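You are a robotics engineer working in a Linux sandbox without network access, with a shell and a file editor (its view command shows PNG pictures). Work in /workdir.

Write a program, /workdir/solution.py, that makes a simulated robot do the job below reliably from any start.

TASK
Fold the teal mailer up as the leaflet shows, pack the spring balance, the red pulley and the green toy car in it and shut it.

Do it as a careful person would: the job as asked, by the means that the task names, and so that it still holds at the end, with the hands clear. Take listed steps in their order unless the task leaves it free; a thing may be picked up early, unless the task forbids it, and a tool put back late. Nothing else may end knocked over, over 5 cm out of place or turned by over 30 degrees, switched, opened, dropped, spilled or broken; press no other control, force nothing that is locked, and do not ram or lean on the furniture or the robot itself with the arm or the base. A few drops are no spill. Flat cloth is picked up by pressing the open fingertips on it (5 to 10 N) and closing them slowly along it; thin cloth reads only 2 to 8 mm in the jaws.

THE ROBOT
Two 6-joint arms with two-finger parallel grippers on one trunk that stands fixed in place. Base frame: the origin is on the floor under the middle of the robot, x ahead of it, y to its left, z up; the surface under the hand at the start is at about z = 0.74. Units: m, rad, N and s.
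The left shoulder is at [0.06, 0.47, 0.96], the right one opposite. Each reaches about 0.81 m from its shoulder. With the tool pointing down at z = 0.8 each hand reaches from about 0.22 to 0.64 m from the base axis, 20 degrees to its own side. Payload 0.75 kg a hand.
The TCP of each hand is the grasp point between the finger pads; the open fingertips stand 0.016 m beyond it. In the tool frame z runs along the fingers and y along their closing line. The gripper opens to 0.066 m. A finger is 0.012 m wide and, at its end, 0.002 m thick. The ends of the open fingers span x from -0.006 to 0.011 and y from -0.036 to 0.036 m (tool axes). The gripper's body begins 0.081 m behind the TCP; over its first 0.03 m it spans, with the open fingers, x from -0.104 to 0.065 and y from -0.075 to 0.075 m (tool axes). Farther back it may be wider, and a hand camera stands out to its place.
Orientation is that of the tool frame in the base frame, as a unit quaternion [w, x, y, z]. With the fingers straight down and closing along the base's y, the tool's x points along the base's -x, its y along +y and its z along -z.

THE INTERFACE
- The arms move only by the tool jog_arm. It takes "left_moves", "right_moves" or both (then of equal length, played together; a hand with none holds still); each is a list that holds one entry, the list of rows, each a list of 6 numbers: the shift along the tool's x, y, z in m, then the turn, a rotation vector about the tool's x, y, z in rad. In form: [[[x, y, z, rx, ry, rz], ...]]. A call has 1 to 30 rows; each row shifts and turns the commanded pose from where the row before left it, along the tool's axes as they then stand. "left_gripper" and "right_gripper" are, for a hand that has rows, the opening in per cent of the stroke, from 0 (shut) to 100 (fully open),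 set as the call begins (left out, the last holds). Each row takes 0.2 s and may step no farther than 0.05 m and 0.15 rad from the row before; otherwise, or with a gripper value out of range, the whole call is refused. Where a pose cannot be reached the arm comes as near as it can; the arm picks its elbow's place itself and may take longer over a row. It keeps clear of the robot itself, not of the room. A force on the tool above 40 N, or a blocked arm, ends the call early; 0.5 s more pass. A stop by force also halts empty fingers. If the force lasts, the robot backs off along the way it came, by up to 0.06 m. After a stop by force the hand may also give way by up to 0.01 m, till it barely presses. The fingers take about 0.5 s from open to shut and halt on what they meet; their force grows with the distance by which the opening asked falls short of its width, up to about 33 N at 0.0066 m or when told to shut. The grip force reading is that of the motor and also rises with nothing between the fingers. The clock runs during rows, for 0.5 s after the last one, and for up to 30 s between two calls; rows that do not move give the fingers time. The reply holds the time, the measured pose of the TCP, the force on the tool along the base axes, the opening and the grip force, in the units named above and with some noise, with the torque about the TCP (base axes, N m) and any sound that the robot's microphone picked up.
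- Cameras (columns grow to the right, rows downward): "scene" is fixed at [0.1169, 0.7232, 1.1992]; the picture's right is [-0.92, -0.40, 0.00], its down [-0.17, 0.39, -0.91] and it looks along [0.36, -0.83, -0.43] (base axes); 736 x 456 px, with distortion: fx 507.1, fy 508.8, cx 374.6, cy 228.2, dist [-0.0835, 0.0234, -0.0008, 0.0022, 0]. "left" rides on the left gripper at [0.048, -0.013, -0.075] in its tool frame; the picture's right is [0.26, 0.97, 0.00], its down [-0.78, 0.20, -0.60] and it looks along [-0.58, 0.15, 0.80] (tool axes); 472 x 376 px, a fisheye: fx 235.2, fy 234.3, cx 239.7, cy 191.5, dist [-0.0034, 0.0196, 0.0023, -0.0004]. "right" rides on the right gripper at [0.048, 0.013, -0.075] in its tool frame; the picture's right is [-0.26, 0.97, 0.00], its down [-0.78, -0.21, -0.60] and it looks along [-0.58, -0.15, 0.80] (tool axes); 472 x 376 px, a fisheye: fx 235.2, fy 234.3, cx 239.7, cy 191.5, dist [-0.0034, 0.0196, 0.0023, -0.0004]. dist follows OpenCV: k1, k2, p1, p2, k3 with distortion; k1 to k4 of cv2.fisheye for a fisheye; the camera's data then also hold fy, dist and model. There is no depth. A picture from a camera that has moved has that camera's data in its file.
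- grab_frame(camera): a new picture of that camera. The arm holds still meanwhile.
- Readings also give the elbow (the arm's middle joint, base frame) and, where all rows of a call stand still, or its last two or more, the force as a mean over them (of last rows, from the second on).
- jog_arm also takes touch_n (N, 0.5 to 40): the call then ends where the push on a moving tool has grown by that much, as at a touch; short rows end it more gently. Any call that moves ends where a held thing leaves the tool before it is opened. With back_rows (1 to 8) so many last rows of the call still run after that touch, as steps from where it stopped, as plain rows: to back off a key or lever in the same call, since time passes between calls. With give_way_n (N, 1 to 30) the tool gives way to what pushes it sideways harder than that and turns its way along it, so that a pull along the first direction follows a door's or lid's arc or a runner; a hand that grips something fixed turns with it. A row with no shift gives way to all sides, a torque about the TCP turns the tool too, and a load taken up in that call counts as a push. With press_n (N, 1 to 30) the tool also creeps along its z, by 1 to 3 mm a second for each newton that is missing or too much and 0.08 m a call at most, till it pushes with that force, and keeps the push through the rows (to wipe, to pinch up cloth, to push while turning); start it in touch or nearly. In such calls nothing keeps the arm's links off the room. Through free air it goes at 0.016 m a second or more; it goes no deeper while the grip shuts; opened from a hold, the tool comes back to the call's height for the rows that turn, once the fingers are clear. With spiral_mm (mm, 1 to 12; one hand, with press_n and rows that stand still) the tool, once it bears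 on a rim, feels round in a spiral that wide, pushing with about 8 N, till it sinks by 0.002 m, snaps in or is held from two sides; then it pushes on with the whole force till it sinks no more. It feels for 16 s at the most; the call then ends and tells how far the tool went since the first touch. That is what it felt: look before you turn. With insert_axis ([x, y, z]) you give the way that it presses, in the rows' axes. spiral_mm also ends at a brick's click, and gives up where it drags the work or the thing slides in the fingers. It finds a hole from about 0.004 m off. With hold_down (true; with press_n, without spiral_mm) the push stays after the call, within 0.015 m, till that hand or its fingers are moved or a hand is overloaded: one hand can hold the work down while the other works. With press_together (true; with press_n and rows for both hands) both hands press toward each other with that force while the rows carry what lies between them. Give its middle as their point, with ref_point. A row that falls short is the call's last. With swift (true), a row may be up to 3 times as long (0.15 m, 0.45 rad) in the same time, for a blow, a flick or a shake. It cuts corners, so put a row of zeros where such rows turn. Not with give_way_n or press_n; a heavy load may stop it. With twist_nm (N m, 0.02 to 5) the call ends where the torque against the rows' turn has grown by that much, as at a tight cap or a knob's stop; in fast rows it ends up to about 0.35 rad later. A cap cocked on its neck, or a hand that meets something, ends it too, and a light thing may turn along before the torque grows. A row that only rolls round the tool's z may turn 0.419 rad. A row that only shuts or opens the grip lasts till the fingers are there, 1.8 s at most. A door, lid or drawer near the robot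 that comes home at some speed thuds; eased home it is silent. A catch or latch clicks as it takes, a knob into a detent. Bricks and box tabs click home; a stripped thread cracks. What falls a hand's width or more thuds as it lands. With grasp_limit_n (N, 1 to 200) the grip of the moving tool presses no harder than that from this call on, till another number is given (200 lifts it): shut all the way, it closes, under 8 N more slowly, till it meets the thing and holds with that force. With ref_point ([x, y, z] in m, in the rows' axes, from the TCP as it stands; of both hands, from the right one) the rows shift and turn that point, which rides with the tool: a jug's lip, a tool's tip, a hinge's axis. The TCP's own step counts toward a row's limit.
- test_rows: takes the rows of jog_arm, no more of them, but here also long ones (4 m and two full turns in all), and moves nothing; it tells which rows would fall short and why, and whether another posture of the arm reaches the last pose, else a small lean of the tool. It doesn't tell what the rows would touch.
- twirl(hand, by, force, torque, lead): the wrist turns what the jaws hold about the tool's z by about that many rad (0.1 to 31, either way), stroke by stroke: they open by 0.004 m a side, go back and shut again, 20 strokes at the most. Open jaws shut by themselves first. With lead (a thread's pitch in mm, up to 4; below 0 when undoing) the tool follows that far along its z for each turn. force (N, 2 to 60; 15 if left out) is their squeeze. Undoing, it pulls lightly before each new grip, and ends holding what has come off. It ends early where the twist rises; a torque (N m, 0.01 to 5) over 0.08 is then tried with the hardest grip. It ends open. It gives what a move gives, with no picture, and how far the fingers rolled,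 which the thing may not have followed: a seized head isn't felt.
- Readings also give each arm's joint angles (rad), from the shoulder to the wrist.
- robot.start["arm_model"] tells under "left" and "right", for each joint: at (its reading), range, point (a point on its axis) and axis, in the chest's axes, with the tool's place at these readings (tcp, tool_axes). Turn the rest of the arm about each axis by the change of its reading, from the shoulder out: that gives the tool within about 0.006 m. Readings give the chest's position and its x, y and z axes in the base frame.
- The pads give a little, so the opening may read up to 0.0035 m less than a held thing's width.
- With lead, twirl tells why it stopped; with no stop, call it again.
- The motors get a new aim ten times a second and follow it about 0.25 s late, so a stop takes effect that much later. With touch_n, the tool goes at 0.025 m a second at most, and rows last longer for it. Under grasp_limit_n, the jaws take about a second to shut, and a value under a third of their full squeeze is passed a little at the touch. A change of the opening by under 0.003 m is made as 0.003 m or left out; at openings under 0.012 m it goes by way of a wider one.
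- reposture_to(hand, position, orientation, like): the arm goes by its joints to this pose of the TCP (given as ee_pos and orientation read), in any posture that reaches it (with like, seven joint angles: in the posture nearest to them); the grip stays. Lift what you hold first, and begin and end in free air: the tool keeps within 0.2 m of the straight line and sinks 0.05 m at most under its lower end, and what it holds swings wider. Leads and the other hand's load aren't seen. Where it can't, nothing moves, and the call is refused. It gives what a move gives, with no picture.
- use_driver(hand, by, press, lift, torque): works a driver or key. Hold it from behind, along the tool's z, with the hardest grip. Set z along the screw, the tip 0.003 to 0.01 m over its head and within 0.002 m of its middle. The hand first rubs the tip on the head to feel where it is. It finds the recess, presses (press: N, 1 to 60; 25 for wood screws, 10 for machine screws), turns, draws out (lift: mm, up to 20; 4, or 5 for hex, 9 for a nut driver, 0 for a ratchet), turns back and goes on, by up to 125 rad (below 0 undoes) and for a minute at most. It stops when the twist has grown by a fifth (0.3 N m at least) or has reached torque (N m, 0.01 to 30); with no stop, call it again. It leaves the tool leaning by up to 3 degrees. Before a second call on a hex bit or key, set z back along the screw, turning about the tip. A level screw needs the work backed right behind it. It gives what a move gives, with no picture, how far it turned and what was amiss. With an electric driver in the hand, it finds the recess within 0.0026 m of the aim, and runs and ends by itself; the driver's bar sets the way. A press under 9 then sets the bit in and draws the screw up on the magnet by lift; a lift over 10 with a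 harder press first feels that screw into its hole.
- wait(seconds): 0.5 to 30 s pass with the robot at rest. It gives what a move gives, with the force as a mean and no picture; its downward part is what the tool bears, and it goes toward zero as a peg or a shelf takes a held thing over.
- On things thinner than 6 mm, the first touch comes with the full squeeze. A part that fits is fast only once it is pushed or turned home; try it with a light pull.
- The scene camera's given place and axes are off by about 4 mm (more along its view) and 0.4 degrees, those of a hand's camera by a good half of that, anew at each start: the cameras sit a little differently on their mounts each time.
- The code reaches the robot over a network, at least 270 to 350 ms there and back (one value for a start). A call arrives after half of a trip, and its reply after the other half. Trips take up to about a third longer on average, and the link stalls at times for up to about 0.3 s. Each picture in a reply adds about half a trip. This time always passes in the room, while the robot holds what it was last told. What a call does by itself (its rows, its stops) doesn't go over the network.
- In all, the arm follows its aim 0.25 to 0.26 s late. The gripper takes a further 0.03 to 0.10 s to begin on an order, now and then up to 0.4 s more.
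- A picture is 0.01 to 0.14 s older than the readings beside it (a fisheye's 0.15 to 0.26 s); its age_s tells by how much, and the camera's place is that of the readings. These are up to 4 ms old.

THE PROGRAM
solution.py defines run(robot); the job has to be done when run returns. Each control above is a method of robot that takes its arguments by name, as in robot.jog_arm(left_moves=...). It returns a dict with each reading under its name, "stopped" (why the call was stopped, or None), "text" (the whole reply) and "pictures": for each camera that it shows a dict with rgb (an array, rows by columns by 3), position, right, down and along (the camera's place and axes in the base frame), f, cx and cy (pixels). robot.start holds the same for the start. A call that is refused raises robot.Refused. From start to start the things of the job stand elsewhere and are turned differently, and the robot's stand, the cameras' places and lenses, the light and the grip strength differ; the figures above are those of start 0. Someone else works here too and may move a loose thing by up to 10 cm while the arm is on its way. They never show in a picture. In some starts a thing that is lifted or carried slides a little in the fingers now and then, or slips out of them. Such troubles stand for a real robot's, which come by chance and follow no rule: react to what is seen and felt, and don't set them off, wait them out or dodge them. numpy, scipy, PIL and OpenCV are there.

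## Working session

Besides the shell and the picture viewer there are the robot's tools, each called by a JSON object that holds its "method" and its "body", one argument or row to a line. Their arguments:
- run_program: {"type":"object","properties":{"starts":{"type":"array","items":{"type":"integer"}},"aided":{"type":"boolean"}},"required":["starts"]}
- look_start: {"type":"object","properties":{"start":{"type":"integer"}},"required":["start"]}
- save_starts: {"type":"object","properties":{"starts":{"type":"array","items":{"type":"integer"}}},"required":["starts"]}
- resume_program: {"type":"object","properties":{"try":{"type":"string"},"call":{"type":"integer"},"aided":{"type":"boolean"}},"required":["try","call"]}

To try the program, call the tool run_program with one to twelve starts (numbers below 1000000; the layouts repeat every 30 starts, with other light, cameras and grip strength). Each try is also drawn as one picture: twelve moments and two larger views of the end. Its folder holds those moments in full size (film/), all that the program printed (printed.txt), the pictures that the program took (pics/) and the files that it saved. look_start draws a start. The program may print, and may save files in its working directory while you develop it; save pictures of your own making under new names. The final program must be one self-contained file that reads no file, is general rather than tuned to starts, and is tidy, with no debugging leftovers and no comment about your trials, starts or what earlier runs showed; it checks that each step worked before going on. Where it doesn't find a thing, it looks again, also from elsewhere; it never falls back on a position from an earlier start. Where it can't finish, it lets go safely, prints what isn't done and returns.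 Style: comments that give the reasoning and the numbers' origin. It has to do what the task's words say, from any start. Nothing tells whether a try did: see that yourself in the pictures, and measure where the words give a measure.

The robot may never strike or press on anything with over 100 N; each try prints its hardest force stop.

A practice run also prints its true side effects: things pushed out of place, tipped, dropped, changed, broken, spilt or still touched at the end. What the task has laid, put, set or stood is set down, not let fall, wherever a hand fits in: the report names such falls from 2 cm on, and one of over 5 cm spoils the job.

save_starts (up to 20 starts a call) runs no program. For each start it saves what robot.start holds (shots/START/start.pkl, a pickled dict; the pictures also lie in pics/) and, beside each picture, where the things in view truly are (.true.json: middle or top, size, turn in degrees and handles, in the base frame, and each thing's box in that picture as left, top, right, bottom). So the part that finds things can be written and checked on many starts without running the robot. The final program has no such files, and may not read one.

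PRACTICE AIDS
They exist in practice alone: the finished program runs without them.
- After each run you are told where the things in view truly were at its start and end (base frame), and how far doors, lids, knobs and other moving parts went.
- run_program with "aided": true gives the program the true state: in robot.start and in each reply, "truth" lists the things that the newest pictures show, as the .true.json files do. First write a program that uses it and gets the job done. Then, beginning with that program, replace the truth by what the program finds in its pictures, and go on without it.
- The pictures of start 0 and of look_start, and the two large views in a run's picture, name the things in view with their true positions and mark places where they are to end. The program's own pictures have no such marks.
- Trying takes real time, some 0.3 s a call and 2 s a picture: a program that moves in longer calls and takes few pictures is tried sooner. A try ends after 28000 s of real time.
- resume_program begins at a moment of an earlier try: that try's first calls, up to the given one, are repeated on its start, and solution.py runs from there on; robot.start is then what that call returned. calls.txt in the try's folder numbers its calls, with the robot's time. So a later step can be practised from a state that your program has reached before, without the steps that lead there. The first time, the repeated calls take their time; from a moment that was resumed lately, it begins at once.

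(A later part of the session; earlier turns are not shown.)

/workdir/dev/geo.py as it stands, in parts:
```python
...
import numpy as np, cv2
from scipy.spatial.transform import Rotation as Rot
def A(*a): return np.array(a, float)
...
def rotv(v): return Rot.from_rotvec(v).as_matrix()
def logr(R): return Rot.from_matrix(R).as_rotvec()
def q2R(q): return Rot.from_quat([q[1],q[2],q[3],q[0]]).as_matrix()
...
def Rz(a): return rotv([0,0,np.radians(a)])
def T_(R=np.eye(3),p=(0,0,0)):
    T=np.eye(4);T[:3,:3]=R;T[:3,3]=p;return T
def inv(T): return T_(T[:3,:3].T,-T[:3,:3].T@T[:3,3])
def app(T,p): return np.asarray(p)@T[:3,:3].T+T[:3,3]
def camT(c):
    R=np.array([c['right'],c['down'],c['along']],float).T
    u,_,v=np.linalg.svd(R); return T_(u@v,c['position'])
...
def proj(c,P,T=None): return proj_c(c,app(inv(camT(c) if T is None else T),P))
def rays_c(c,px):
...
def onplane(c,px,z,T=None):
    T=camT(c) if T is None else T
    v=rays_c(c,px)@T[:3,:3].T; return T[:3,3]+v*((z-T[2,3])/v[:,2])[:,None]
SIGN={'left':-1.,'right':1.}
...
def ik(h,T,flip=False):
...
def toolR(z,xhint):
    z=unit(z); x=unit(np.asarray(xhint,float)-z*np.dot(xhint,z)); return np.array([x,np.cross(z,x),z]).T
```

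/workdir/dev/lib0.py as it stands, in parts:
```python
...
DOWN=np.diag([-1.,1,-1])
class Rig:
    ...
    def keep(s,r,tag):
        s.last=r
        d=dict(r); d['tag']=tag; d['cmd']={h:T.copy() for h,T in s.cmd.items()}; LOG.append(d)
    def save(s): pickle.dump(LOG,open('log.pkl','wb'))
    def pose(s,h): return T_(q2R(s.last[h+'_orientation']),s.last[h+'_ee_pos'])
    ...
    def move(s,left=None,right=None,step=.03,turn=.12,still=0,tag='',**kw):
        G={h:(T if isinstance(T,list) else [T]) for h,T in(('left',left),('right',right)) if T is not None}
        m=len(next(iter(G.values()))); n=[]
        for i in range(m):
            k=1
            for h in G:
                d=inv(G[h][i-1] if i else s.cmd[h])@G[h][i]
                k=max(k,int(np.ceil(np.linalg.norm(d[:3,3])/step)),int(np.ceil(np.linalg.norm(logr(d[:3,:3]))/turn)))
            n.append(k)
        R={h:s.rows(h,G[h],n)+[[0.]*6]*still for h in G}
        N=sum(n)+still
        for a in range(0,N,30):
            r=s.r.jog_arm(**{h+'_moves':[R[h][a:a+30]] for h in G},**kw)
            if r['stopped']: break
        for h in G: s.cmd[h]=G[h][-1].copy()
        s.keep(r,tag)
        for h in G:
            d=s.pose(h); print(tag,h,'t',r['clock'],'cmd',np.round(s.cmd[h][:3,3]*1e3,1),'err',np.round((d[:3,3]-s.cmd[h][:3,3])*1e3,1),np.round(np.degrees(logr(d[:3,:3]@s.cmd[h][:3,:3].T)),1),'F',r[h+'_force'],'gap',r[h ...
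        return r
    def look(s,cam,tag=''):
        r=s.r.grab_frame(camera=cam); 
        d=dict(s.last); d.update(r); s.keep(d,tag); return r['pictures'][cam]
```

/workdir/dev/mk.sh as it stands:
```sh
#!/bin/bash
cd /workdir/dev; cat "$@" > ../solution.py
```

```bash
cd /workdir; python3 - <<'E'
import re
s=open('dev/lib0.py').read()
s=s.replace("""            if r['stopped']: break
        for h in G: s.cmd[h]=G[h][-1].copy()
        s.keep(r,tag)
""","""            short='out of reach' in r['text'] or 'short' in r['text']
            if r['stopped'] or short: break
        for h in G: s.cmd[h]=G[h][-1].copy()
        s.keep(r,tag)
        for ln in r['text'].split('\\n'):
            if not ln.startswith(('clock','left_','right_','chest','left joints','right joints')): print('   !',ln)
        if r['stopped'] or short:
            for h in G: s.cmd[h]=s.pose(h)
""")
open('dev/lib0.py','w').write(s)
E
cat > dev/e1.py <<'E'
def run(robot):
    g=Rig(robot)
    for p,z in(((.66,.14,.93),(.75,-.3,-.6)),((.68,.04,.93),(.75,-.4,-.55)),((.64,.08,.84),(.75,-.3,-.6))):
        T=T_(toolR(z,(-1,0,-1)),p); print(ik('left',T))
        g.move(left=T,tag='leaf'); g.look('left','leaf')
    g.move(left=T_(DOWN,(.38,.1,.95)),tag='a')
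    for p,z,x in(((.42,.1,.86),(-.4,-.1,-1),(-1,-.4,0)),((.52,.15,.83),(0,-.4,-1),(-1,-.4,0)),((.36,.2,.82),(0,0,-1),(-1,-.4,0)),((.36,.2,.82),(0,0,-1),(0,1,0)),((.38,.1,.82),(0,-.7,-1),(0,1,0)),((.38,.1,.82),(0,-.7,-1),(-1,0,0)),((.44,-.0,.82),(-.1,-.7,-1),(-1,0,0))):
        T=T_(toolR(z,x),p); print(ik('left',T))
        g.move(left=T,tag='cal',still=2); g.look('left','cal')
    g.move(left=T_(DOWN,(.33,.38,.9)),tag='a')
    for p,z,x in(((.38,.0,.86),(0,.5,-1),(-1,0,0)),((.38,.0,.82),(0,.5,-1),(0,-1,0)),((.38,.1,.82),(0,.9,-1),(0,-1,0)),((.45,-.03,.82),(.1,.6,-1),(-1,0,0))):
        T=T_(toolR(z,x),p); print(ik('right',T))
        g.move(right=T,tag='cal',still=2); g.look('right','cal')
    g.move(right=T_(DOWN,(.33,-.2,.95)),tag='a')
    g.move(left=T_(DOWN,(.4,.38,.78)),tag='a',left_gripper=0)
    for z in(.765,.76,.755,.75,.745,.74,.735,.73,.74,.75,.76,.77):
        g.move(left=T_(DOWN,(.4,.38,z)),tag='press',still=2)
    g.save()
E
dev/mk.sh geo.py lib0.py e1.py
```

```text
(no output)
```

{"method": "run_program", "body": {
  "starts": [0],
  "aided": true
}}

```text
start 0: the program ran to its end; ended at 79 s after 44 calls; force stops 4, the hardest at 62 N; side effects: none; picture: runs/004_start0/film.png
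truly, at the start (base frame, m): teal mailer middle [0.385, 0.084, 0.741], turned -67.0 degrees; spring balance middle [0.468, -0.258, 0.77], turned -58.0 degrees; teal mailer inside top [0.389, 0.085, 0.743], turned -67.0 degrees; red pulley middle [0.526, -0.219, 0.77], turned -58.0 degrees; green toy car middle [0.407, -0.293, 0.774], turned -58.0 degrees; teal mailer front wall middle [0.308, 0.052, 0.741], turned to 0.0 degrees (shut 90.0, open 0.0); teal mailer left front ear middle [0.267, 0.152, 0.741], turned to -0.0 degrees (shut 90.0, open 0.0); goods board middle [0.467, -0.256, 0.754], turned -58.0 degrees; teal mailer left outer wall middle [0.34, 0.193, 0.741], turned to -0.0 degrees (shut 90.0, open 0.0); teal mailer left wall top middle [0.327, 0.223, 0.741], turned to 0.0 degrees (shut 90.0, open 0.0); teal mailer right front ear middle [0.351, -0.048, 0.741], turned to -0.0 degrees (shut 90.0, open 0.0); teal mailer left inner wall middle [0.315, 0.253, 0.741], turned to 0.0 degrees (shut 90.0, open 0.0); teal mailer back wall middle [0.462, 0.116, 0.741], turned to -0.0 degrees (shut 90.0, open 0.0); teal mailer right outer wall middle [0.43, -0.025, 0.741], turned to -0.0 degrees (shut 90.0, open 0.0); teal mailer left back ear middle [0.419, 0.215, 0.741], turned to 0.0 degrees (shut 90.0, open 0.0); teal mailer right inner wall middle [0.455, -0.086, 0.741], turned to 0.0 degrees (shut 90.0, open 0.0)
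truly, at the end (base frame, m): teal mailer middle [0.385, 0.084, 0.741], turned -67.0 degrees; spring balance middle [0.468, -0.258, 0.77], turned -58.0 degrees; teal mailer inside top [0.389, 0.085, 0.743], turned -67.0 degrees; red pulley middle [0.526, -0.219, 0.77], turned -58.0 degrees; green toy car middle [0.407, -0.293, 0.774], turned -58.0 degrees; teal mailer left inner wall middle [0.315, 0.253, 0.741], turned to 0.0 degrees (shut 90.0, open 0.0); teal mailer left back ear middle [0.419, 0.215, 0.741], turned to 0.0 degrees (shut 90.0, open 0.0); teal mailer left wall top middle [0.327, 0.223, 0.741], turned to 0.0 degrees (shut 90.0, open 0.0); teal mailer left lid wing middle [0.5, 0.238, 0.741], turned to 0.0 degrees (shut 90.0, open 0.0); teal mailer left outer wall middle [0.34, 0.193, 0.741], turned to -0.0 degrees (shut 90.0, open 0.0); green car rear left wheel middle [0.404, -0.268, 0.768], turned to 0.0 degrees (shut 0.0, open 360.0); green car front left wheel middle [0.428, -0.307, 0.768], turned to 0.0 degrees (shut 0.0, open 360.0); goods board middle [0.467, -0.256, 0.754], turned -58.0 degrees; teal mailer right front ear middle [0.351, -0.048, 0.741], turned to -0.0 degrees (shut 90.0, open 0.0); teal mailer left front ear middle [0.267, 0.152, 0.741], turned to -0.0 degrees (shut 90.0, open 0.0); teal mailer right inner wall middle [0.455, -0.086, 0.741], turned to 0.0 degrees (shut 90.0, open 0.0)
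truly, parts that move: teal mailer front wall turns from 90 (shut) to 0 (open) degrees: 0 at the start, 0 to 0 on the way, 0 at the end; teal mailer left front ear turns from 90 (shut) to 0 (open) degrees: -0 at the start, -0 to -0 on the way, -0 at the end; teal mailer left outer wall turns from 90 (shut) to 0 (open) degrees: -0 at the start, -0 to -0 on the way, -0 at the end; teal mailer left wall top turns from 90 (shut) to 0 (open) degrees: 0 at the start, 0 to 0 on the way, 0 at the end; teal mailer right front ear turns from 90 (shut) to 0 (open) degrees: -0 at the start, -0 to -0 on the way, -0 at the end; teal mailer left inner wall turns from 90 (shut) to 0 (open) degrees: 0 at the start, 0 to 0 on the way, 0 at the end; teal mailer back wall turns from 90 (shut) to 0 (open) degrees: -0 at the start, -0 to -0 on the way, -0 at the end; teal mailer right outer wall turns from 90 (shut) to 0 (open) degrees: -0 at the start, -0 to -0 on the way, -0 at the end
6.1] [-0.6  0.  -0.1] F [-8.3, 2.3, 20.8] gap 0.0 None []
press left t 68.2 cmd [400. 380. 745.] err [-0.9 -2.7 10.9] [-0.6  0.  -0.1] F [-12.8, 4.3, 33.3] gap 0.0 None []
   ! stops so far: 1, the hardest at 49 N
   ! stopped in row 2 (left hand): the force on the tool passed its limit at 49 N (the readings are from after the stop); the commanded pose is now the measured one
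press left t 69.5 cmd [398.  377.7 756.5] err [0. 0. 0.] [0. 0. 0.] F [-0.9, -0.3, 0.3] gap 0.0 stopped in row 2 (left hand): the force on the tool passed its limit at 49 N (the readings are from after the stop); the commanded pose is now the measured one []
   ! stops so far: 2, the hardest at 62 N
   ! stopped in row 3 (left hand): the force on the tool passed its limit at 62 N (the readings are from after the stop); the commanded pose is now the measured one
press left t 71.3 cmd [398.5 377.4 756.3] err [0. 0. 0.] [0. 0. 0.] F [-2.1, 0.8, 5.3] gap 0.0 stopped in row 3 (left hand): the force on the tool passed its limit at 62 N (the readings are from after the stop); the commanded pose is now the measured one []
   ! stops so far: 3, the hardest at 62 N
   ! stopped in row 3 (left hand): the force on the tool passed its limit at 51 N (the readings are from after the stop); the commanded pose is now the measured one
press left t 72.8 cmd [398.5 377.4 756.3] err [0. 0. 0.] [0. 0. 0.] F [-2.2, 0.5, 5.1] gap 0.0 stopped in row 3 (left hand): the force on the tool passed its limit at 51 N (the readings are from after the stop); the commanded pose is now the measured one []
   ! stops so far: 4, the hardest at 62 N
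   ! stopped in row 3 (left hand): the force on the tool passed its limit at 53 N (the readings are from after the stop); the commanded pose is now the measured one
press left t 74.2 cmd [398.5 377.5 756.3] err [0. 0. 0.] [0. 0. 0.] F [-3.0, 0.9, 4.7] gap 0.0 stopped in row 3 (left hand): the force on the tool passed its limit at 53 N (the readings are from after the stop); the commanded pose is now the measured one []
   ! stops so far: 4, the hardest at 62 N
press left t 75.7 cmd [400. 380. 750.] err [-1.2 -2.3  5.9] [-0.2 -0.2 -0.6] F [-12.8, 1.9, 22.8] gap 0.0 None []
   ! stops so far: 4, the hardest at 62 N
press left t 77.1 cmd [400. 380. 760.] err [-0.1  0.  -3.3] [-0.1 -0.1 -0.1] F [-1.6, 0.6, -0.5] gap 0.0 None []
   ! stops so far: 4, the hardest at 62 N
press left t 78.6 cmd [400. 380. 770.] err [-3.6  1.4 -8.5] [ 0.3  1.  -0.3] F [-0.5, -1.1, -3.7] gap 0.0 None []
```

```bash
cd /workdir; grep -v '!' runs/004_start0/printed.txt | cut -c1-150 | head -44; ls runs/004_start0/pics/*png; cd runs/004_start0/pics; python3 - <<'E'
import cv2,glob,numpy as np
f=sorted(glob.glob('*left.png'))[1:4]
ims=[cv2.resize(cv2.imread(x)[::-1,::-1],None,fx=2,fy=2,interpolation=cv2.INTER_CUBIC) for x in f]
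cv2.imwrite('/workdir/dev/z.png',np.hstack([ims[1],ims[2]]))
E
```

```text
[ 0.54006802  0.71654304  1.18589811 -0.39524025  0.33764945  0.73793059]
leaf left t 3.6 cmd [660. 140. 930.] err [-2.6  2.7 -2.4] [-0.3  0.8  0.2] F [-5.1, 3.2, 0.6] gap 0.066 None []
[ 0.63951507  1.03929635  0.60417599 -0.25416883  0.52073612  0.64604801]
leaf left t 5.9 cmd [680.  40. 930.] err [ 0.1 -0.3 -1. ] [-0.1  0.4  0.1] F [-7.4, 6.5, 0.3] gap 0.066 None []
[ 0.6539923   0.92054458  1.11598137 -0.86263878  0.28948095  1.27456671]
leaf left t 8.1 cmd [640.  80. 840.] err [  0.    2.4 -22.1] [0.4 1.7 0.6] F [6.3, -5.2, -4.3] gap 0.066 None []
a left t 11.6 cmd [380. 100. 950.] err [  2.5  -0.5 -12.9] [1.1 0.8 0.1] F [1.0, -1.9, -2.7] gap 0.066 None []
[0.68092122 0.85604422 0.93861235 0.30959818 1.58897933 1.04007164]
cal left t 13.9 cmd [420. 100. 860.] err [-0.3  0.5  2.9] [-0.3 -0.5 -0.1] F [-6.3, 5.5, -0.5] gap 0.066 None []
[0.4907403  0.74854504 1.24638676 0.40026642 0.99843448 0.6525402 ]
cal left t 16.5 cmd [520. 150. 830.] err [ -3.6   2.  -12.1] [ 0.7  1.5 -0. ] F [5.6, -2.4, -2.5] gap 0.066 None []
[ 0.7328151   0.40496471  1.86161341 -0.          0.87501453  1.11332148]
cal left t 19.6 cmd [360. 200. 820.] err [ 0.7  0.5 -4.8] [0.1 0.8 0.2] F [4.5, -2.9, -3.0] gap 0.066 None []
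[ 0.7328151   0.40496471  1.86161341 -0.          0.87501453 -0.83798123]
cal left t 24.9 cmd [360. 200. 820.] err [-0.4  0.2 -4.7] [0.2 0.5 0. ] F [1.2, -1.1, -3.2] gap 0.066 None []
[ 0.67363903  0.49889747  1.85217722  0.93529377  0.59067118 -1.64303276]
cal left t 28.0 cmd [380. 100. 820.] err [-3.8 -1.1  2.1] [ 0.   0.1 -0.5] F [-2.9, 1.8, 1.9] gap 0.066 None []
[ 0.67363903  0.49889747  1.85217722  0.93529377  0.59067118 -0.07223643]
cal left t 32.6 cmd [380. 100. 820.] err [-0.5 -0.9  2.3] [-0.2 -0.2 -0.2] F [-2.4, 1.7, 1.1] gap 0.066 None []
[0.73159053 0.83988457 1.18819877 0.68209049 0.86508499 0.31783335]
cal left t 35.4 cmd [440.  -0. 820.] err [ 0.6 -0.7 -1.2] [-0.1 -0.1  0.2] F [-5.8, 4.6, 0.9] gap 0.066 None []
a left t 39.6 cmd [330. 380. 900.] err [ 3.7 -3.  -1.7] [-0.8  0.2  0. ] F [3.6, -0.8, -1.4] gap 0.066 None []
[0.87174116 0.6328855  1.37761769 0.40917024 0.80862758 0.63513391]
cal right t 43.3 cmd [380.   0. 860.] err [ 0.1 -2.7 -0.3] [-0.7  0.1 -0.2] F [-3.4, -4.6, 0.8] gap 0.066 None []
[ 0.87174116  0.69861588  1.40513414  0.44953736  0.7238164  -0.99162882]
cal right t 48.0 cmd [380.   0. 820.] err [3.3 0.4 3.6] [-0.1 -0.6 -0.2] F [-0.2, -0.4, 1.5] gap 0.066 None []
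[ 0.93802259  0.8959998   1.13062282  0.74384936  0.62396339 -1.14052161]
cal right t 50.7 cmd [380. 100. 820.] err [-0.1 -1.8 -2.3] [-1.1 -0.4  0.5] F [-4.0, -5.0, 1.6] gap 0.066 None []
[0.73568566 0.73033126 1.37471384 0.54869734 0.66709347 0.38662483]
cal right t 55.4 cmd [450. -30. 820.] err [  1.3  -1.2 -13.7] [-0.8  0.5  0. ] F [5.0, 4.7, -3.1] gap 0.066 None []
a right t 58.7 cmd [ 330. -200.  950.] err [ 3.6  3.  -4.7] [0.  0.1 0. ] F [3.8, 3.0, -0.6] gap 0.066 None []
a left t 60.7 cmd [400. 380. 780.] err [-3.4 -2.4 -0.3] [-0.6  0.2 -0.2] F [-2.5, 1.1, 2.2] gap 0.0 None []
press left t 62.2 cmd [400. 380. 765.] err [-2.1 -2.9 -0.3] [-0.6  0.  -0.1] F [-2.0, 0.3, 2.1] gap 0.0 None []
press left t 63.6 cmd [400. 380. 760.] err [-1.6 -2.9  0. ] [-0.6  0.1 -0.1] F [-2.1, 1.2, 2.0] gap 0.0 None []
press left t 65.2 cmd [400. 380. 755.] err [-1.4 -2.9  1.4] [-0.6  0.1 -0.1] F [-3.8, 0.4, 4.0] gap 0.0 None []
press left t 66.7 cmd [400. 380. 750.] err [-1.1 -2.8  6.1] [-0.6  0.  -0.1] F [-8.3, 2.3, 20.8] gap 0.0 None []
press left t 68.2 cmd [400. 380. 745.] err [-0.9 -2.7 10.9] [-0.6  0.  -0.1] F [-12.8, 4.3, 33.3] gap 0.0 None []
press left t 69.5 cmd [398.  377.7 756.5] err [0. 0. 0.] [0. 0. 0.] F [-0.9, -0.3, 0.3] gap 0.0 stopped in row 2 (left hand): the force on the tool pa
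press left t 71.3 cmd [398.5 377.4 756.3] err [0. 0. 0.] [0. 0. 0.] F [-2.1, 0.8, 5.3] gap 0.0 stopped in row 3 (left hand): the force on the tool pas
press left t 72.8 cmd [398.5 377.4 756.3] err [0. 0. 0.] [0. 0. 0.] F [-2.2, 0.5, 5.1] gap 0.0 stopped in row 3 (left hand): the force on the tool pas
press left t 74.2 cmd [398.5 377.5 756.3] err [0. 0. 0.] [0. 0. 0.] F [-3.0, 0.9, 4.7] gap 0.0 stopped in row 3 (left hand): the force on the tool pas
press left t 75.7 cmd [400. 380. 750.] err [-1.2 -2.3  5.9] [-0.2 -0.2 -0.6] F [-12.8, 1.9, 22.8] gap 0.0 None []
press left t 77.1 cmd [400. 380. 760.] err [-0.1  0.  -3.3] [-0.1 -0.1 -0.1] F [-1.6, 0.6, -0.5] gap 0.0 None []
press left t 78.6 cmd [400. 380. 770.] err [-3.6  1.4 -8.5] [ 0.3  1.  -0.3] F [-0.5, -1.1, -3.7] gap 0.0 None []
runs/004_start0/pics/000_left.png
runs/004_start0/pics/000_right.png
runs/004_start0/pics/000_scene.png
runs/004_start0/pics/002_left.png
runs/004_start0/pics/005_left.png
runs/004_start0/pics/007_left.png
runs/004_start0/pics/011_left.png
runs/004_start0/pics/013_left.png
runs/004_start0/pics/016_left.png
runs/004_start0/pics/019_left.png
runs/004_start0/pics/021_left.png
runs/004_start0/pics/024_left.png
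runs/004_start0/pics/026_left.png
runs/004_start0/pics/030_right.png
runs/004_start0/pics/033_right.png
runs/004_start0/pics/035_right.png
runs/004_start0/pics/038_right.png
```

View /workdir/dev/z.png

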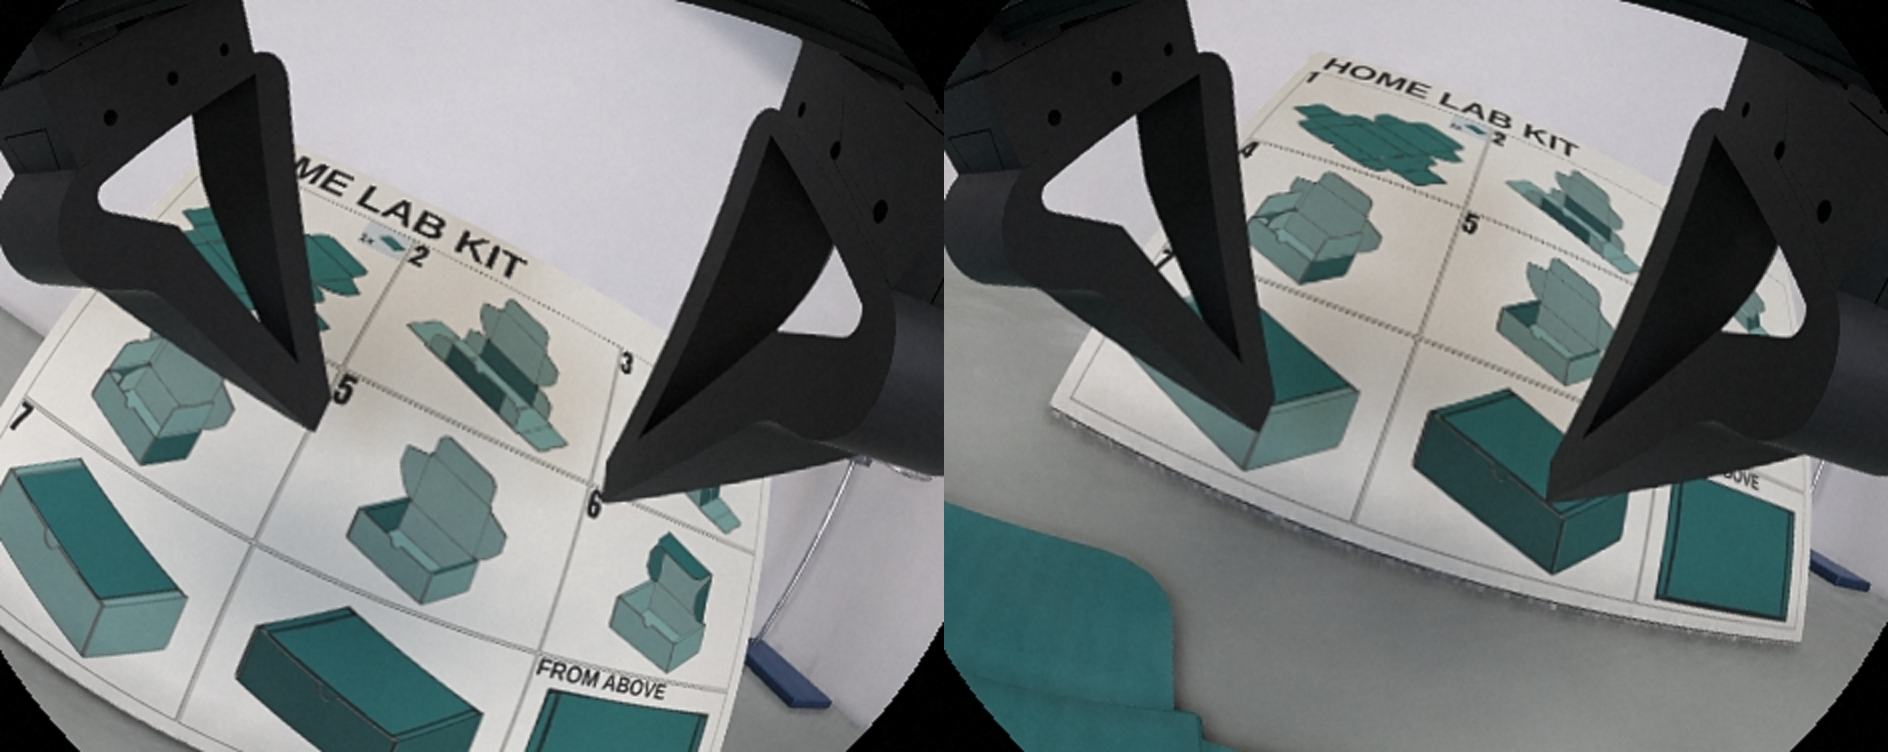

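```bash
cd /workdir; cat > dev/c.py <<'E'
import sys; sys.path.insert(0,'dev')
from geo import *
from scipy.optimize import least_squares
L=pickle.load(open('runs/003_start0/log.pkl','rb'))
c=[l for l in L if l['tag']=='top2'][0]['pictures']['left']
# picture 008 clicked at 1.6x, offset 755
px=(np.array([(1157,99),(1171,168),(1192,309),(1196,376),(1245,165),(1256,255),(1314,165),(1322,272),(934,141),(1011,414),(1198,469),(1047,499)],float)-[755,0]+.5)/1.6-.5
P=A((-113,85),(-54,87),(54,87),(113,85),(-52,150),(52,150),(-51,212),(51,212),(-113,-85),(113,-85),(217.7,76),(217.7,-76))
P=np.c_[P,np.full(len(P),3.)]/1e3
M=T_(Rz(22.6),(.385,.084,.74))
T0=inv(M)@camT(c)
def f(x): return (proj(c,P,T0@T_(rotv(x[:3]),x[3:]))-px).ravel()
r=least_squares(f,np.zeros(6),loss='soft_l1'); print(np.round(r.fun,1),np.degrees(r.x[:3]),r.x[3:])
T=T0@T_(rotv(r.x[:3]),r.x[3:])
def rect(c,T,s=3):
    u,v=np.meshgrid(np.arange(290,-130,-1/s),np.arange(230,-230,-1/s),indexing='ij')
    p=proj(c,np.c_[u.ravel(),v.ravel(),np.full(u.size,3.)]/1e3,T).astype(np.float32).reshape(*u.shape,2)
    im=cv2.remap(c['rgb'][...,::-1].copy(),p[...,0],p[...,1],cv2.INTER_CUBIC)
    for a in range(-120,290,20):
        for b in range(-220,230,20): cv2.circle(im,(int((230-b)*s),int((290-a)*s)),2,(0,0,255) if a and b else (0,255,255),-1)
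    return im
cv2.imwrite('dev/z.png',rect(c,T))
E
python3 dev/c.py
```

```text
[-0.7 -0.8  0.3  2.1 -0.2 -0.9  1.  -1.6  1.6  0.3  3.7 22.1 -1.9 -1.7
 -0.5  3.   0.1  0.6 -5.4 -0.5  0.4 -0.7 -0.3  0.3] [-2.03756727  2.58295937  1.19222282] [-0.00225022 -0.00203083 -0.00293196]
```

View /workdir/dev/z.png

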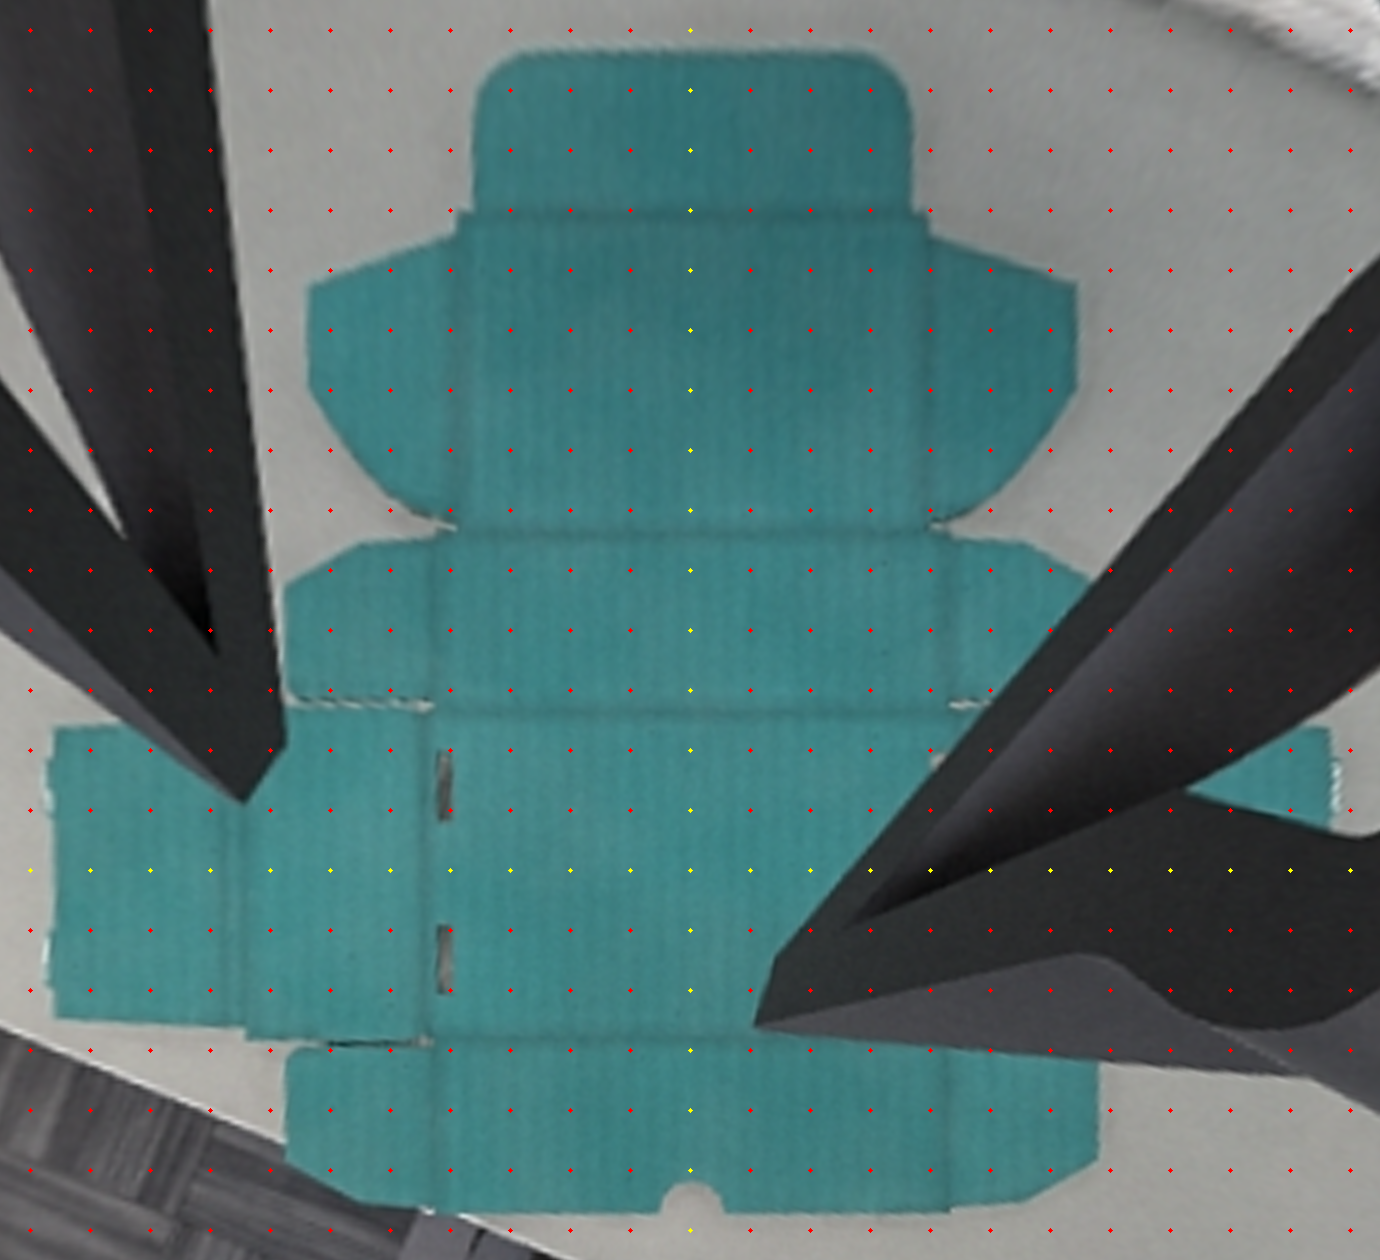

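```bash
cd /workdir; cat > dev/c.py <<'E'
import sys; sys.path.insert(0,'dev')
from geo import *
np.set_printoptions(suppress=True,linewidth=200)
L=pickle.load(open('runs/004_start0/log.pkl','rb'))
for h in SIGN:
  prev=None
  for l in L:
    if l['text']=='taken' or l['tag']=='press': continue
    T=l['cmd'][h]
    if prev is not None and not np.allclose(T,prev):
        q=ik(h,T); w=logr(T[:3,:3].T@prev[:3,:3]); qb=ik(h,T_(T[:3,:3]@rotv(w*.1),T[:3,3]*.9+prev[:3,3]*.1))
        qm=np.delete(l[h+'_joint angles'],2)
        print(h[0],np.round((qm-q)*1e3).astype(int),np.round((q-qb)*1e3).astype(int),np.round(q,1))
    prev=T
E
python3 dev/c.py
```

```text
l [ -2  -5  13  21   1 -14] [ -47   96  -78  -30 -120   -9] [ 0.5  0.7  1.2 -0.4  0.3  0.7]
l [ -1  10 -18  17  13 -11] [  9  49 -93  19  35 -16] [ 0.6  1.   0.6 -0.3  0.5  0.6]
l [ -3  44 -23  30   6 -18] [  2  -2  34 -80 -10  83] [ 0.7  0.9  1.1 -0.9  0.3  1.3]
l [ -3  35 -13   0   3  -3] [ 18 -17 -12  47 110  18] [ 0.9  0.5  1.2 -0.   1.4  0.9]
l [  0 -13  14  -1 -11  -5] [-17  41 -38  31  20  23] [0.7 0.9 0.9 0.3 1.6 1. ]
l [-1 22 -2  1  9  0] [-20  -2  21  25 -55 -49] [0.5 0.7 1.2 0.4 1.  0.7]
l [ -5  17 -10  10   5  -8] [ 30 -24  46 -38   2  57] [ 0.7  0.4  1.9 -0.   0.9  1.1]
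l [-2 16 -5  5 -1 -5] [   0    0    0    0    0 -195] [ 0.7  0.4  1.9 -0.   0.9 -0.8]
l [ 5 -7  5 -3  4  1] [  -3   19   -4  125   -6 -113] [ 0.7  0.5  1.9  0.9  0.6 -1.6]
l [ 1 -3  0  2  1 -5] [  0   0   0   0   0 157] [ 0.7  0.5  1.9  0.9  0.6 -0.1]
l [ 1  5 -5  0 -3  3] [  5  42 -83 -20  37  37] [0.7 0.8 1.2 0.7 0.9 0.3]
l [ -4  19 -14  17  -3 -15] [-67 -79  60 -73  34 -23] [ 0.3 -0.1  2.2 -0.   1.   0.3]
l [  3  -1   9  17  -5 -15] [ -5  47 -24   0 -24  -5] [ 0.3  0.4  2.1 -0.   0.7  0.3]
r [ -1  -1  -1 -11   8  11] [ 22  81 -56  51 -60 -21] [0.9 0.6 1.4 0.4 0.8 0.6]
r [ -1  -1 -12 -17   4  15] [   0    7    2    4   -8 -163] [ 0.9  0.7  1.4  0.4  0.7 -1. ]
r [  1   6 -10 -34  13  20] [  7  24 -34  29  -7 -14] [ 0.9  0.9  1.1  0.7  0.6 -1.1]
r [ -3  33 -17  -6   1  -1] [-25  -5   0 -22  30 154] [0.7 0.7 1.4 0.5 0.7 0.4]
r [ -1  22 -13   2  -7  -3] [  7 -51  23 -36  72  19] [0.8 0.1 1.8 0.  1.2 0.8]
```

```bash
cd /workdir; cat > dev/model.py <<'E'
TH=3.0
def mirror(poly,su,sv): return [(u*su,v*sv) for u,v in poly]
def make_panels():
    # name: parent, pivot (u,v), axis (u,v), outline; the outline's closing edge is the hinge
    P={'base':(None,(0,0),(1,0),[(-54,-88.2),(54,-88.2),(54,88.2),(-54,88.2)])}
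    notch=[(-113+10*np.cos(a),10*np.sin(a)) for a in np.linspace(-np.pi/2,np.pi/2,5)]
    P['front']=('base',(-54,0),(0,1),[(-54,-85),(-113,-85)]+notch+[(-113,85),(-54,85)])
    P['back']=('base',(54,0),(0,-1),[(54,-85),(113,-85),(113,85),(54,85)])
    P['lid']=('back',(113,0),(0,-1),[(113,-76.7),(217.7,-76.7),(217.7,76.7),(113,76.7)])
    t=[(217.7,72.5),(254,72),(263,69),(269.5,62.5),(272,53)]
    P['tuck']=('lid',(217.7,0),(0,-1),mirror(t,1,-1)+t[::-1])
    for s,n in((1,'L'),(-1,'R')):
        ear=[(58,85),(58,130),(61,134),(94.5,134),(108.5,110),(110.5,85)]
        P['fear'+n]=('front',(0,85*s),(s,0),mirror(ear,-1,s))
        P['bear'+n]=('back',(0,85*s),(s,0),mirror(ear,1,s))
        P['outer'+n]=('base',(0,88.2*s),(s,0),mirror([(-55,88.2),(-55,147.3),(55,147.3),(55,88.2)],1,s))
        P['top'+n]=('outer'+n,(0,147.3*s),(s,0),mirror([(-51.5,147.3),(-51.5,154.1),(51.5,154.1),(51.5,147.3)],1,s))
        P['inner'+n]=('top'+n,(0,154.1*s),(s,0),mirror([(-51.5,154.1),(-48.5,212),(48.5,212),(51.5,154.1)],1,s))
        P['wing'+n]=('lid',(0,76.7*s),(s,0),mirror([(115,76.7),(118,90),(128,104),(160,127),(194,127),(211,76.7)],1,s))
    return P
PANELS=make_panels()
def frames(ang):
    F={}
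    for n,(par,piv,ax,_) in PANELS.items():
        if par is None: F[n]=np.eye(4); continue
        R=rotv(np.radians(ang.get(n,0.))*A(*ax,0)); p=A(*piv,TH/2)/1e3
        F[n]=F[par]@T_(R,p-R@p)
    return F
def inside(poly,q):
    a=np.asarray(poly,float); b=np.roll(a,-1,0)
    x,y=q[:,0,None],q[:,1,None]
    c=((a[:,1]>y)!=(b[:,1]>y))&(x<(b[:,0]-a[:,0])*(y-a[:,1])/(b[:,1]-a[:,1]+1e-12)+a[:,0])
    return c.sum(1)%2==1
def make_rim(step=3.):
    out={}
    for n,(_,_,_,poly) in PANELS.items():
        pts=[];nrm=[]
        for a,b in zip(np.array(poly,float),np.roll(np.array(poly,float),-1,0)):
            l=np.linalg.norm(b-a); k=max(1,int(l/step)); q=a+(b-a)*((np.arange(k)+.5)/k)[:,None]
            e=A(b[1]-a[1],a[0]-b[0])/l
            if inside(poly,((a+b)/2+e*.2)[None])[0]: e=-e
            free=np.ones(k,bool)
            for m in PANELS:
                if m!=n: free&=~inside(PANELS[m][3],q+e*1.)
            pts.append(q[free]); nrm.append(np.tile(e,(free.sum(),1)))
        out[n]=(np.vstack(pts)/1e3,np.vstack(nrm))
    return out
RIM=make_rim()
def first_hit(F,o,d):
    best=np.full(len(d),np.inf); who=np.full(len(d),-1)
    for i,(n,(_,_,_,poly)) in enumerate(PANELS.items()):
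        Ti=inv(F[n]); oo=app(Ti,o); dd=d@Ti[:3,:3].T
        t=(TH/2e3-oo[2])/(dd[:,2]+1e-12); q=(oo+dd*t[:,None])[:,:2]*1e3
        ok=(t>0)&(t<best)&inside(poly,q); best[ok]=t[ok]; who[ok]=i
    return best,who
def tealness(rgb):
    f=cv2.GaussianBlur(rgb.astype(np.float32),(0,0),.6)
    return ((f[...,1]+f[...,2])/2-f[...,0])/(f.sum(2)/3+15)
def sample(im,p): return cv2.remap(im,p[...,0].astype(np.float32),p[...,1].astype(np.float32),cv2.INTER_LINEAR,borderMode=cv2.BORDER_CONSTANT,borderValue=float('nan'))
def outline(c,C,ang):
    """C: camera in the mailer frame. Visible rim points against non-mailer background."""
    F=frames(ang); o=C[:3,3]; N=[];Q=[];P=[];E=[]
    for n,(q,e) in RIM.items():
        if not len(q): continue
        z=TH/1e3 if app(inv(F[n]),o)[2]>TH/2e3 else 0.
        q3=np.c_[q,np.full(len(q),z)]; N+=[n]*len(q); Q.append(q3); P.append(app(F[n],q3)); E.append(np.c_[e,np.zeros(len(e))]@F[n][:3,:3].T)
    N=np.array(N);Q=np.vstack(Q);P=np.vstack(P);E=np.vstack(E)
    Tn=np.vstack([np.cross(np.c_[RIM[n][1],np.zeros(len(RIM[n][1]))],[0,0,1])@F[n][:3,:3].T for n in RIM if len(RIM[n][0])])
    p=proj(c,P,C); t=proj(c,P+Tn*1e-3,C)-p; nn=np.c_[t[:,1],-t[:,0]]; nn/=np.linalg.norm(nn,axis=1,keepdims=True)+1e-9
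    nn*=np.sign(((proj(c,P+E*1e-3,C)-p)*nn).sum(1))[:,None]
    H,W=c['rgb'].shape[:2]; ok=(p[:,0]>3)&(p[:,0]<W-4)&(p[:,1]>3)&(p[:,1]<H-4)&(app(inv(C),P)[:,2]>.01)
    N,Q,P,p,nn=N[ok],Q[ok],P[ok],p[ok],nn[ok]
    d=P-o; r=np.linalg.norm(d,axis=1); t,_=first_hit(F,o,d/r[:,None]); seen=t>r-.008
    _,w=first_hit(F,o,rays_c(c,p+nn*5)@C[:3,:3].T)
    return N,Q,P,p,nn,seen,w<0
def find_edges(teal,bright,p,nn,reach):
    s=np.arange(-reach-3,reach+3.01,.5); pts=p[:,None]+nn[:,None]*s[None,:,None]
    v=sample(teal,pts); g=v[:,:-6]-v[:,6:]; sc=s[3:-3]
    g=np.nan_to_num(g); k=np.argmax(g*(1-.3*(sc/reach)**2),1); i=np.arange(len(k)); k=np.clip(k,1,len(sc)-2)
    a,b,cc=g[i,k-1],g[i,k],g[i,k+1]; off=sc[k]+.25*np.clip((a-cc)/(a-2*b+cc-1e-9),-1,1)
    br=sample(bright,pts); outv=br[i,np.minimum(k+9,len(s)-1)]; inv_=br[i,np.maximum(k-3,0)]
    return off,(b>.12)&(outv>inv_*.9)
def fit_cam(c,C,ang={},reaches=(25,12,6,3,3)):
    teal=tealness(c['rgb']); bright=c['rgb'].astype(np.float32).mean(2)
    for reach in reaches:
        N,Q,P,p,nn,seen,bg=outline(c,C,ang); k=seen&bg; N,Q,P,p,nn=N[k],Q[k],P[k],p[k],nn[k]
        off,ok=find_edges(teal,bright,p,nn,reach); N,Q,P,tg,nn=N[ok],Q[ok],P[ok],(p+nn*off[:,None])[ok],nn[ok]
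        f=lambda x:((proj(c,P,C@T_(rotv(x[:3]),x[3:]))-tg)*nn).sum(1)
        r=least_squares(f,np.zeros(6),loss='cauchy',f_scale=reach/5,x_scale=[1,1,1,.2,.2,.2]); C=C@T_(rotv(r.x[:3]),r.x[3:])
    return C,r.fun,N,Q,tg
def draw(c,C,ang={},sc=2,tg=None):
    im=cv2.resize(c['rgb'][...,::-1].copy(),None,fx=sc,fy=sc,interpolation=cv2.INTER_CUBIC)
    N,Q,P,p,nn,seen,bg=outline(c,C,ang)
    for q,b in zip(p[seen],bg[seen]): cv2.circle(im,tuple(int(v) for v in((q+.5)*sc-.5)*16),12,(0,0,255) if b else(255,0,255),-1,cv2.LINE_AA,4)
    return im
E
sed -i 's/^from scipy.spatial.transform import Rotation as Rot/from scipy.spatial.transform import Rotation as Rot\nfrom scipy.optimize import least_squares/' dev/geo.py
cat > dev/env.py <<'E'
import sys,os,glob
for f in('geo.py','model.py'): exec(open('/workdir/dev/'+f).read())
np.set_printoptions(suppress=True,linewidth=200,precision=2)
E
cat > dev/c.py <<'E'
exec(open('dev/env.py').read())
M=T_(Rz(22.5),(.385,.084,.74))
ims=[];acc={}
for run in('003','004'):
  L=pickle.load(open(f'runs/{run}_start0/log.pkl','rb'))
  for l in L:
    if l['tag'] in('cal','top1','top2','start') and l['pictures']:
      for h,c in l['pictures'].items():
        if h=='scene' or (l['tag']=='start' and (h=='right' or run=='004')): continue
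        C0=inv(M)@camT(c); C,res,N,Q,tg=fit_cam(c,C0)
        H0=T_(q2R(l[h+'_orientation']),l[h+'_ee_pos']); H=M@C@inv(camT(c))@H0
        q=np.delete(l[h+'_joint angles'],2)
        print(h[0],len(res),'%.2f'%np.median(abs(res)),(H[:3,3]-H0[:3,3])*1e3,np.degrees(logr(H0[:3,:3].T@H[:3,:3])),np.round((ik(h,H)-q)*1e3),np.round(q,1))
        ims.append(draw(c,C,sc=1.3))
        X=onplane(c,tg,.003,C)
        for n,a,b in zip(N,Q,X): acc.setdefault((n,round(a[0]*1e3,1),round(a[1]*1e3,1)),[]).append(b[:2])
ims=ims[1:13:2]
cv2.imwrite('dev/z.png',np.vstack([np.hstack(ims[i*3:i*3+3]) for i in range(2)]))
pickle.dump(acc,open('dev/acc.pkl','wb'))
E
python3 dev/c.py
```

```text
l 440 0.17 [ 1.07 -0.89  3.89] [-3.01 -2.08 -0.31] [ 24.  30. -56. -56.  57.  19.] [1.1 0.3 1.1 0.  1.7 1.1]
l 430 0.24 [1.02 0.37 3.32] [-2.98 -1.76  0.69] [ 22.  11. -30. -56.  41.  22.] [0.9 0.4 1.4 0.  1.4 0.9]
l 398 0.20 [0.13 1.76 1.47] [-3.39 -1.38 -0.56] [ 19.  14. -36. -54.  42.  24.] [0.8 0.7 1.  0.3 1.7 0.8]
l 332 0.26 [0.52 2.16 1.8 ] [-2.71 -1.95  0.  ] [ 15.  15. -42. -51.  45.  20.] [0.7 0.8 1.  0.3 1.6 1. ]
l 194 0.19 [-4.14 -1.01 -0.72] [-2.78 -1.03  1.75] [ 22.   0. -10. -63.  18.  27.] [0.5 0.8 1.2 0.4 1.  0.7]
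l 205 0.39 [ 0.96 -0.04  2.55] [-2.69 -1.89  1.71] [ 22.  10. -27. -62.  45.  31.] [0.7 0.4 1.9 0.  0.9 1.1]
l 367 0.26 [1.5  1.57 3.15] [-0.48  2.39  1.7 ] [ 13.   2. -19. -47.  37.  13.] [ 0.7  0.4  1.9  0.   0.9 -0.8]
l 195 0.15 [-8.48 -1.24 -2.08] [1.34 1.13 2.09] [ 16.  -2.   1. -37.  14.   9.] [ 0.7  0.5  1.9  0.9  0.6 -1.6]
l 273 0.22 [-7.34 -1.75 -0.38] [-1.43  1.59  2.35] [ 15.  -2. -10. -60.  25.  28.] [ 0.7  0.5  1.9  0.9  0.6 -0.1]
l 194 0.33 [-6.02  1.77 -3.  ] [-1.77  0.57  2.19] [  9.  -5.   8. -34.  11. -10.] [0.7 0.8 1.2 0.7 0.9 0.3]
r 327 0.30 [-3.57  1.26  3.67] [-0.63 -0.37  1.5 ] [  7. -17.  21.   2. -18.  30.] [0.9 0.6 1.4 0.4 0.8 0.6]
r 300 0.24 [ 0.83 -1.05  2.65] [ 0.16 -0.8   1.48] [ -5. -12.  17.  19. -14.   5.] [ 0.9  0.7  1.4  0.4  0.7 -1. ]
r 218 0.22 [ 1.13 -3.31  1.84] [ 0.29 -1.17  1.36] [ -7. -20.  40.  52. -26. -32.] [ 0.9  0.9  1.1  0.7  0.6 -1.1]
r 257 0.23 [-3.29  0.29  3.03] [-0.51 -0.55  1.47] [  6. -19.  30.  13. -25.  17.] [0.7 0.8 1.4 0.5 0.7 0.4]
```

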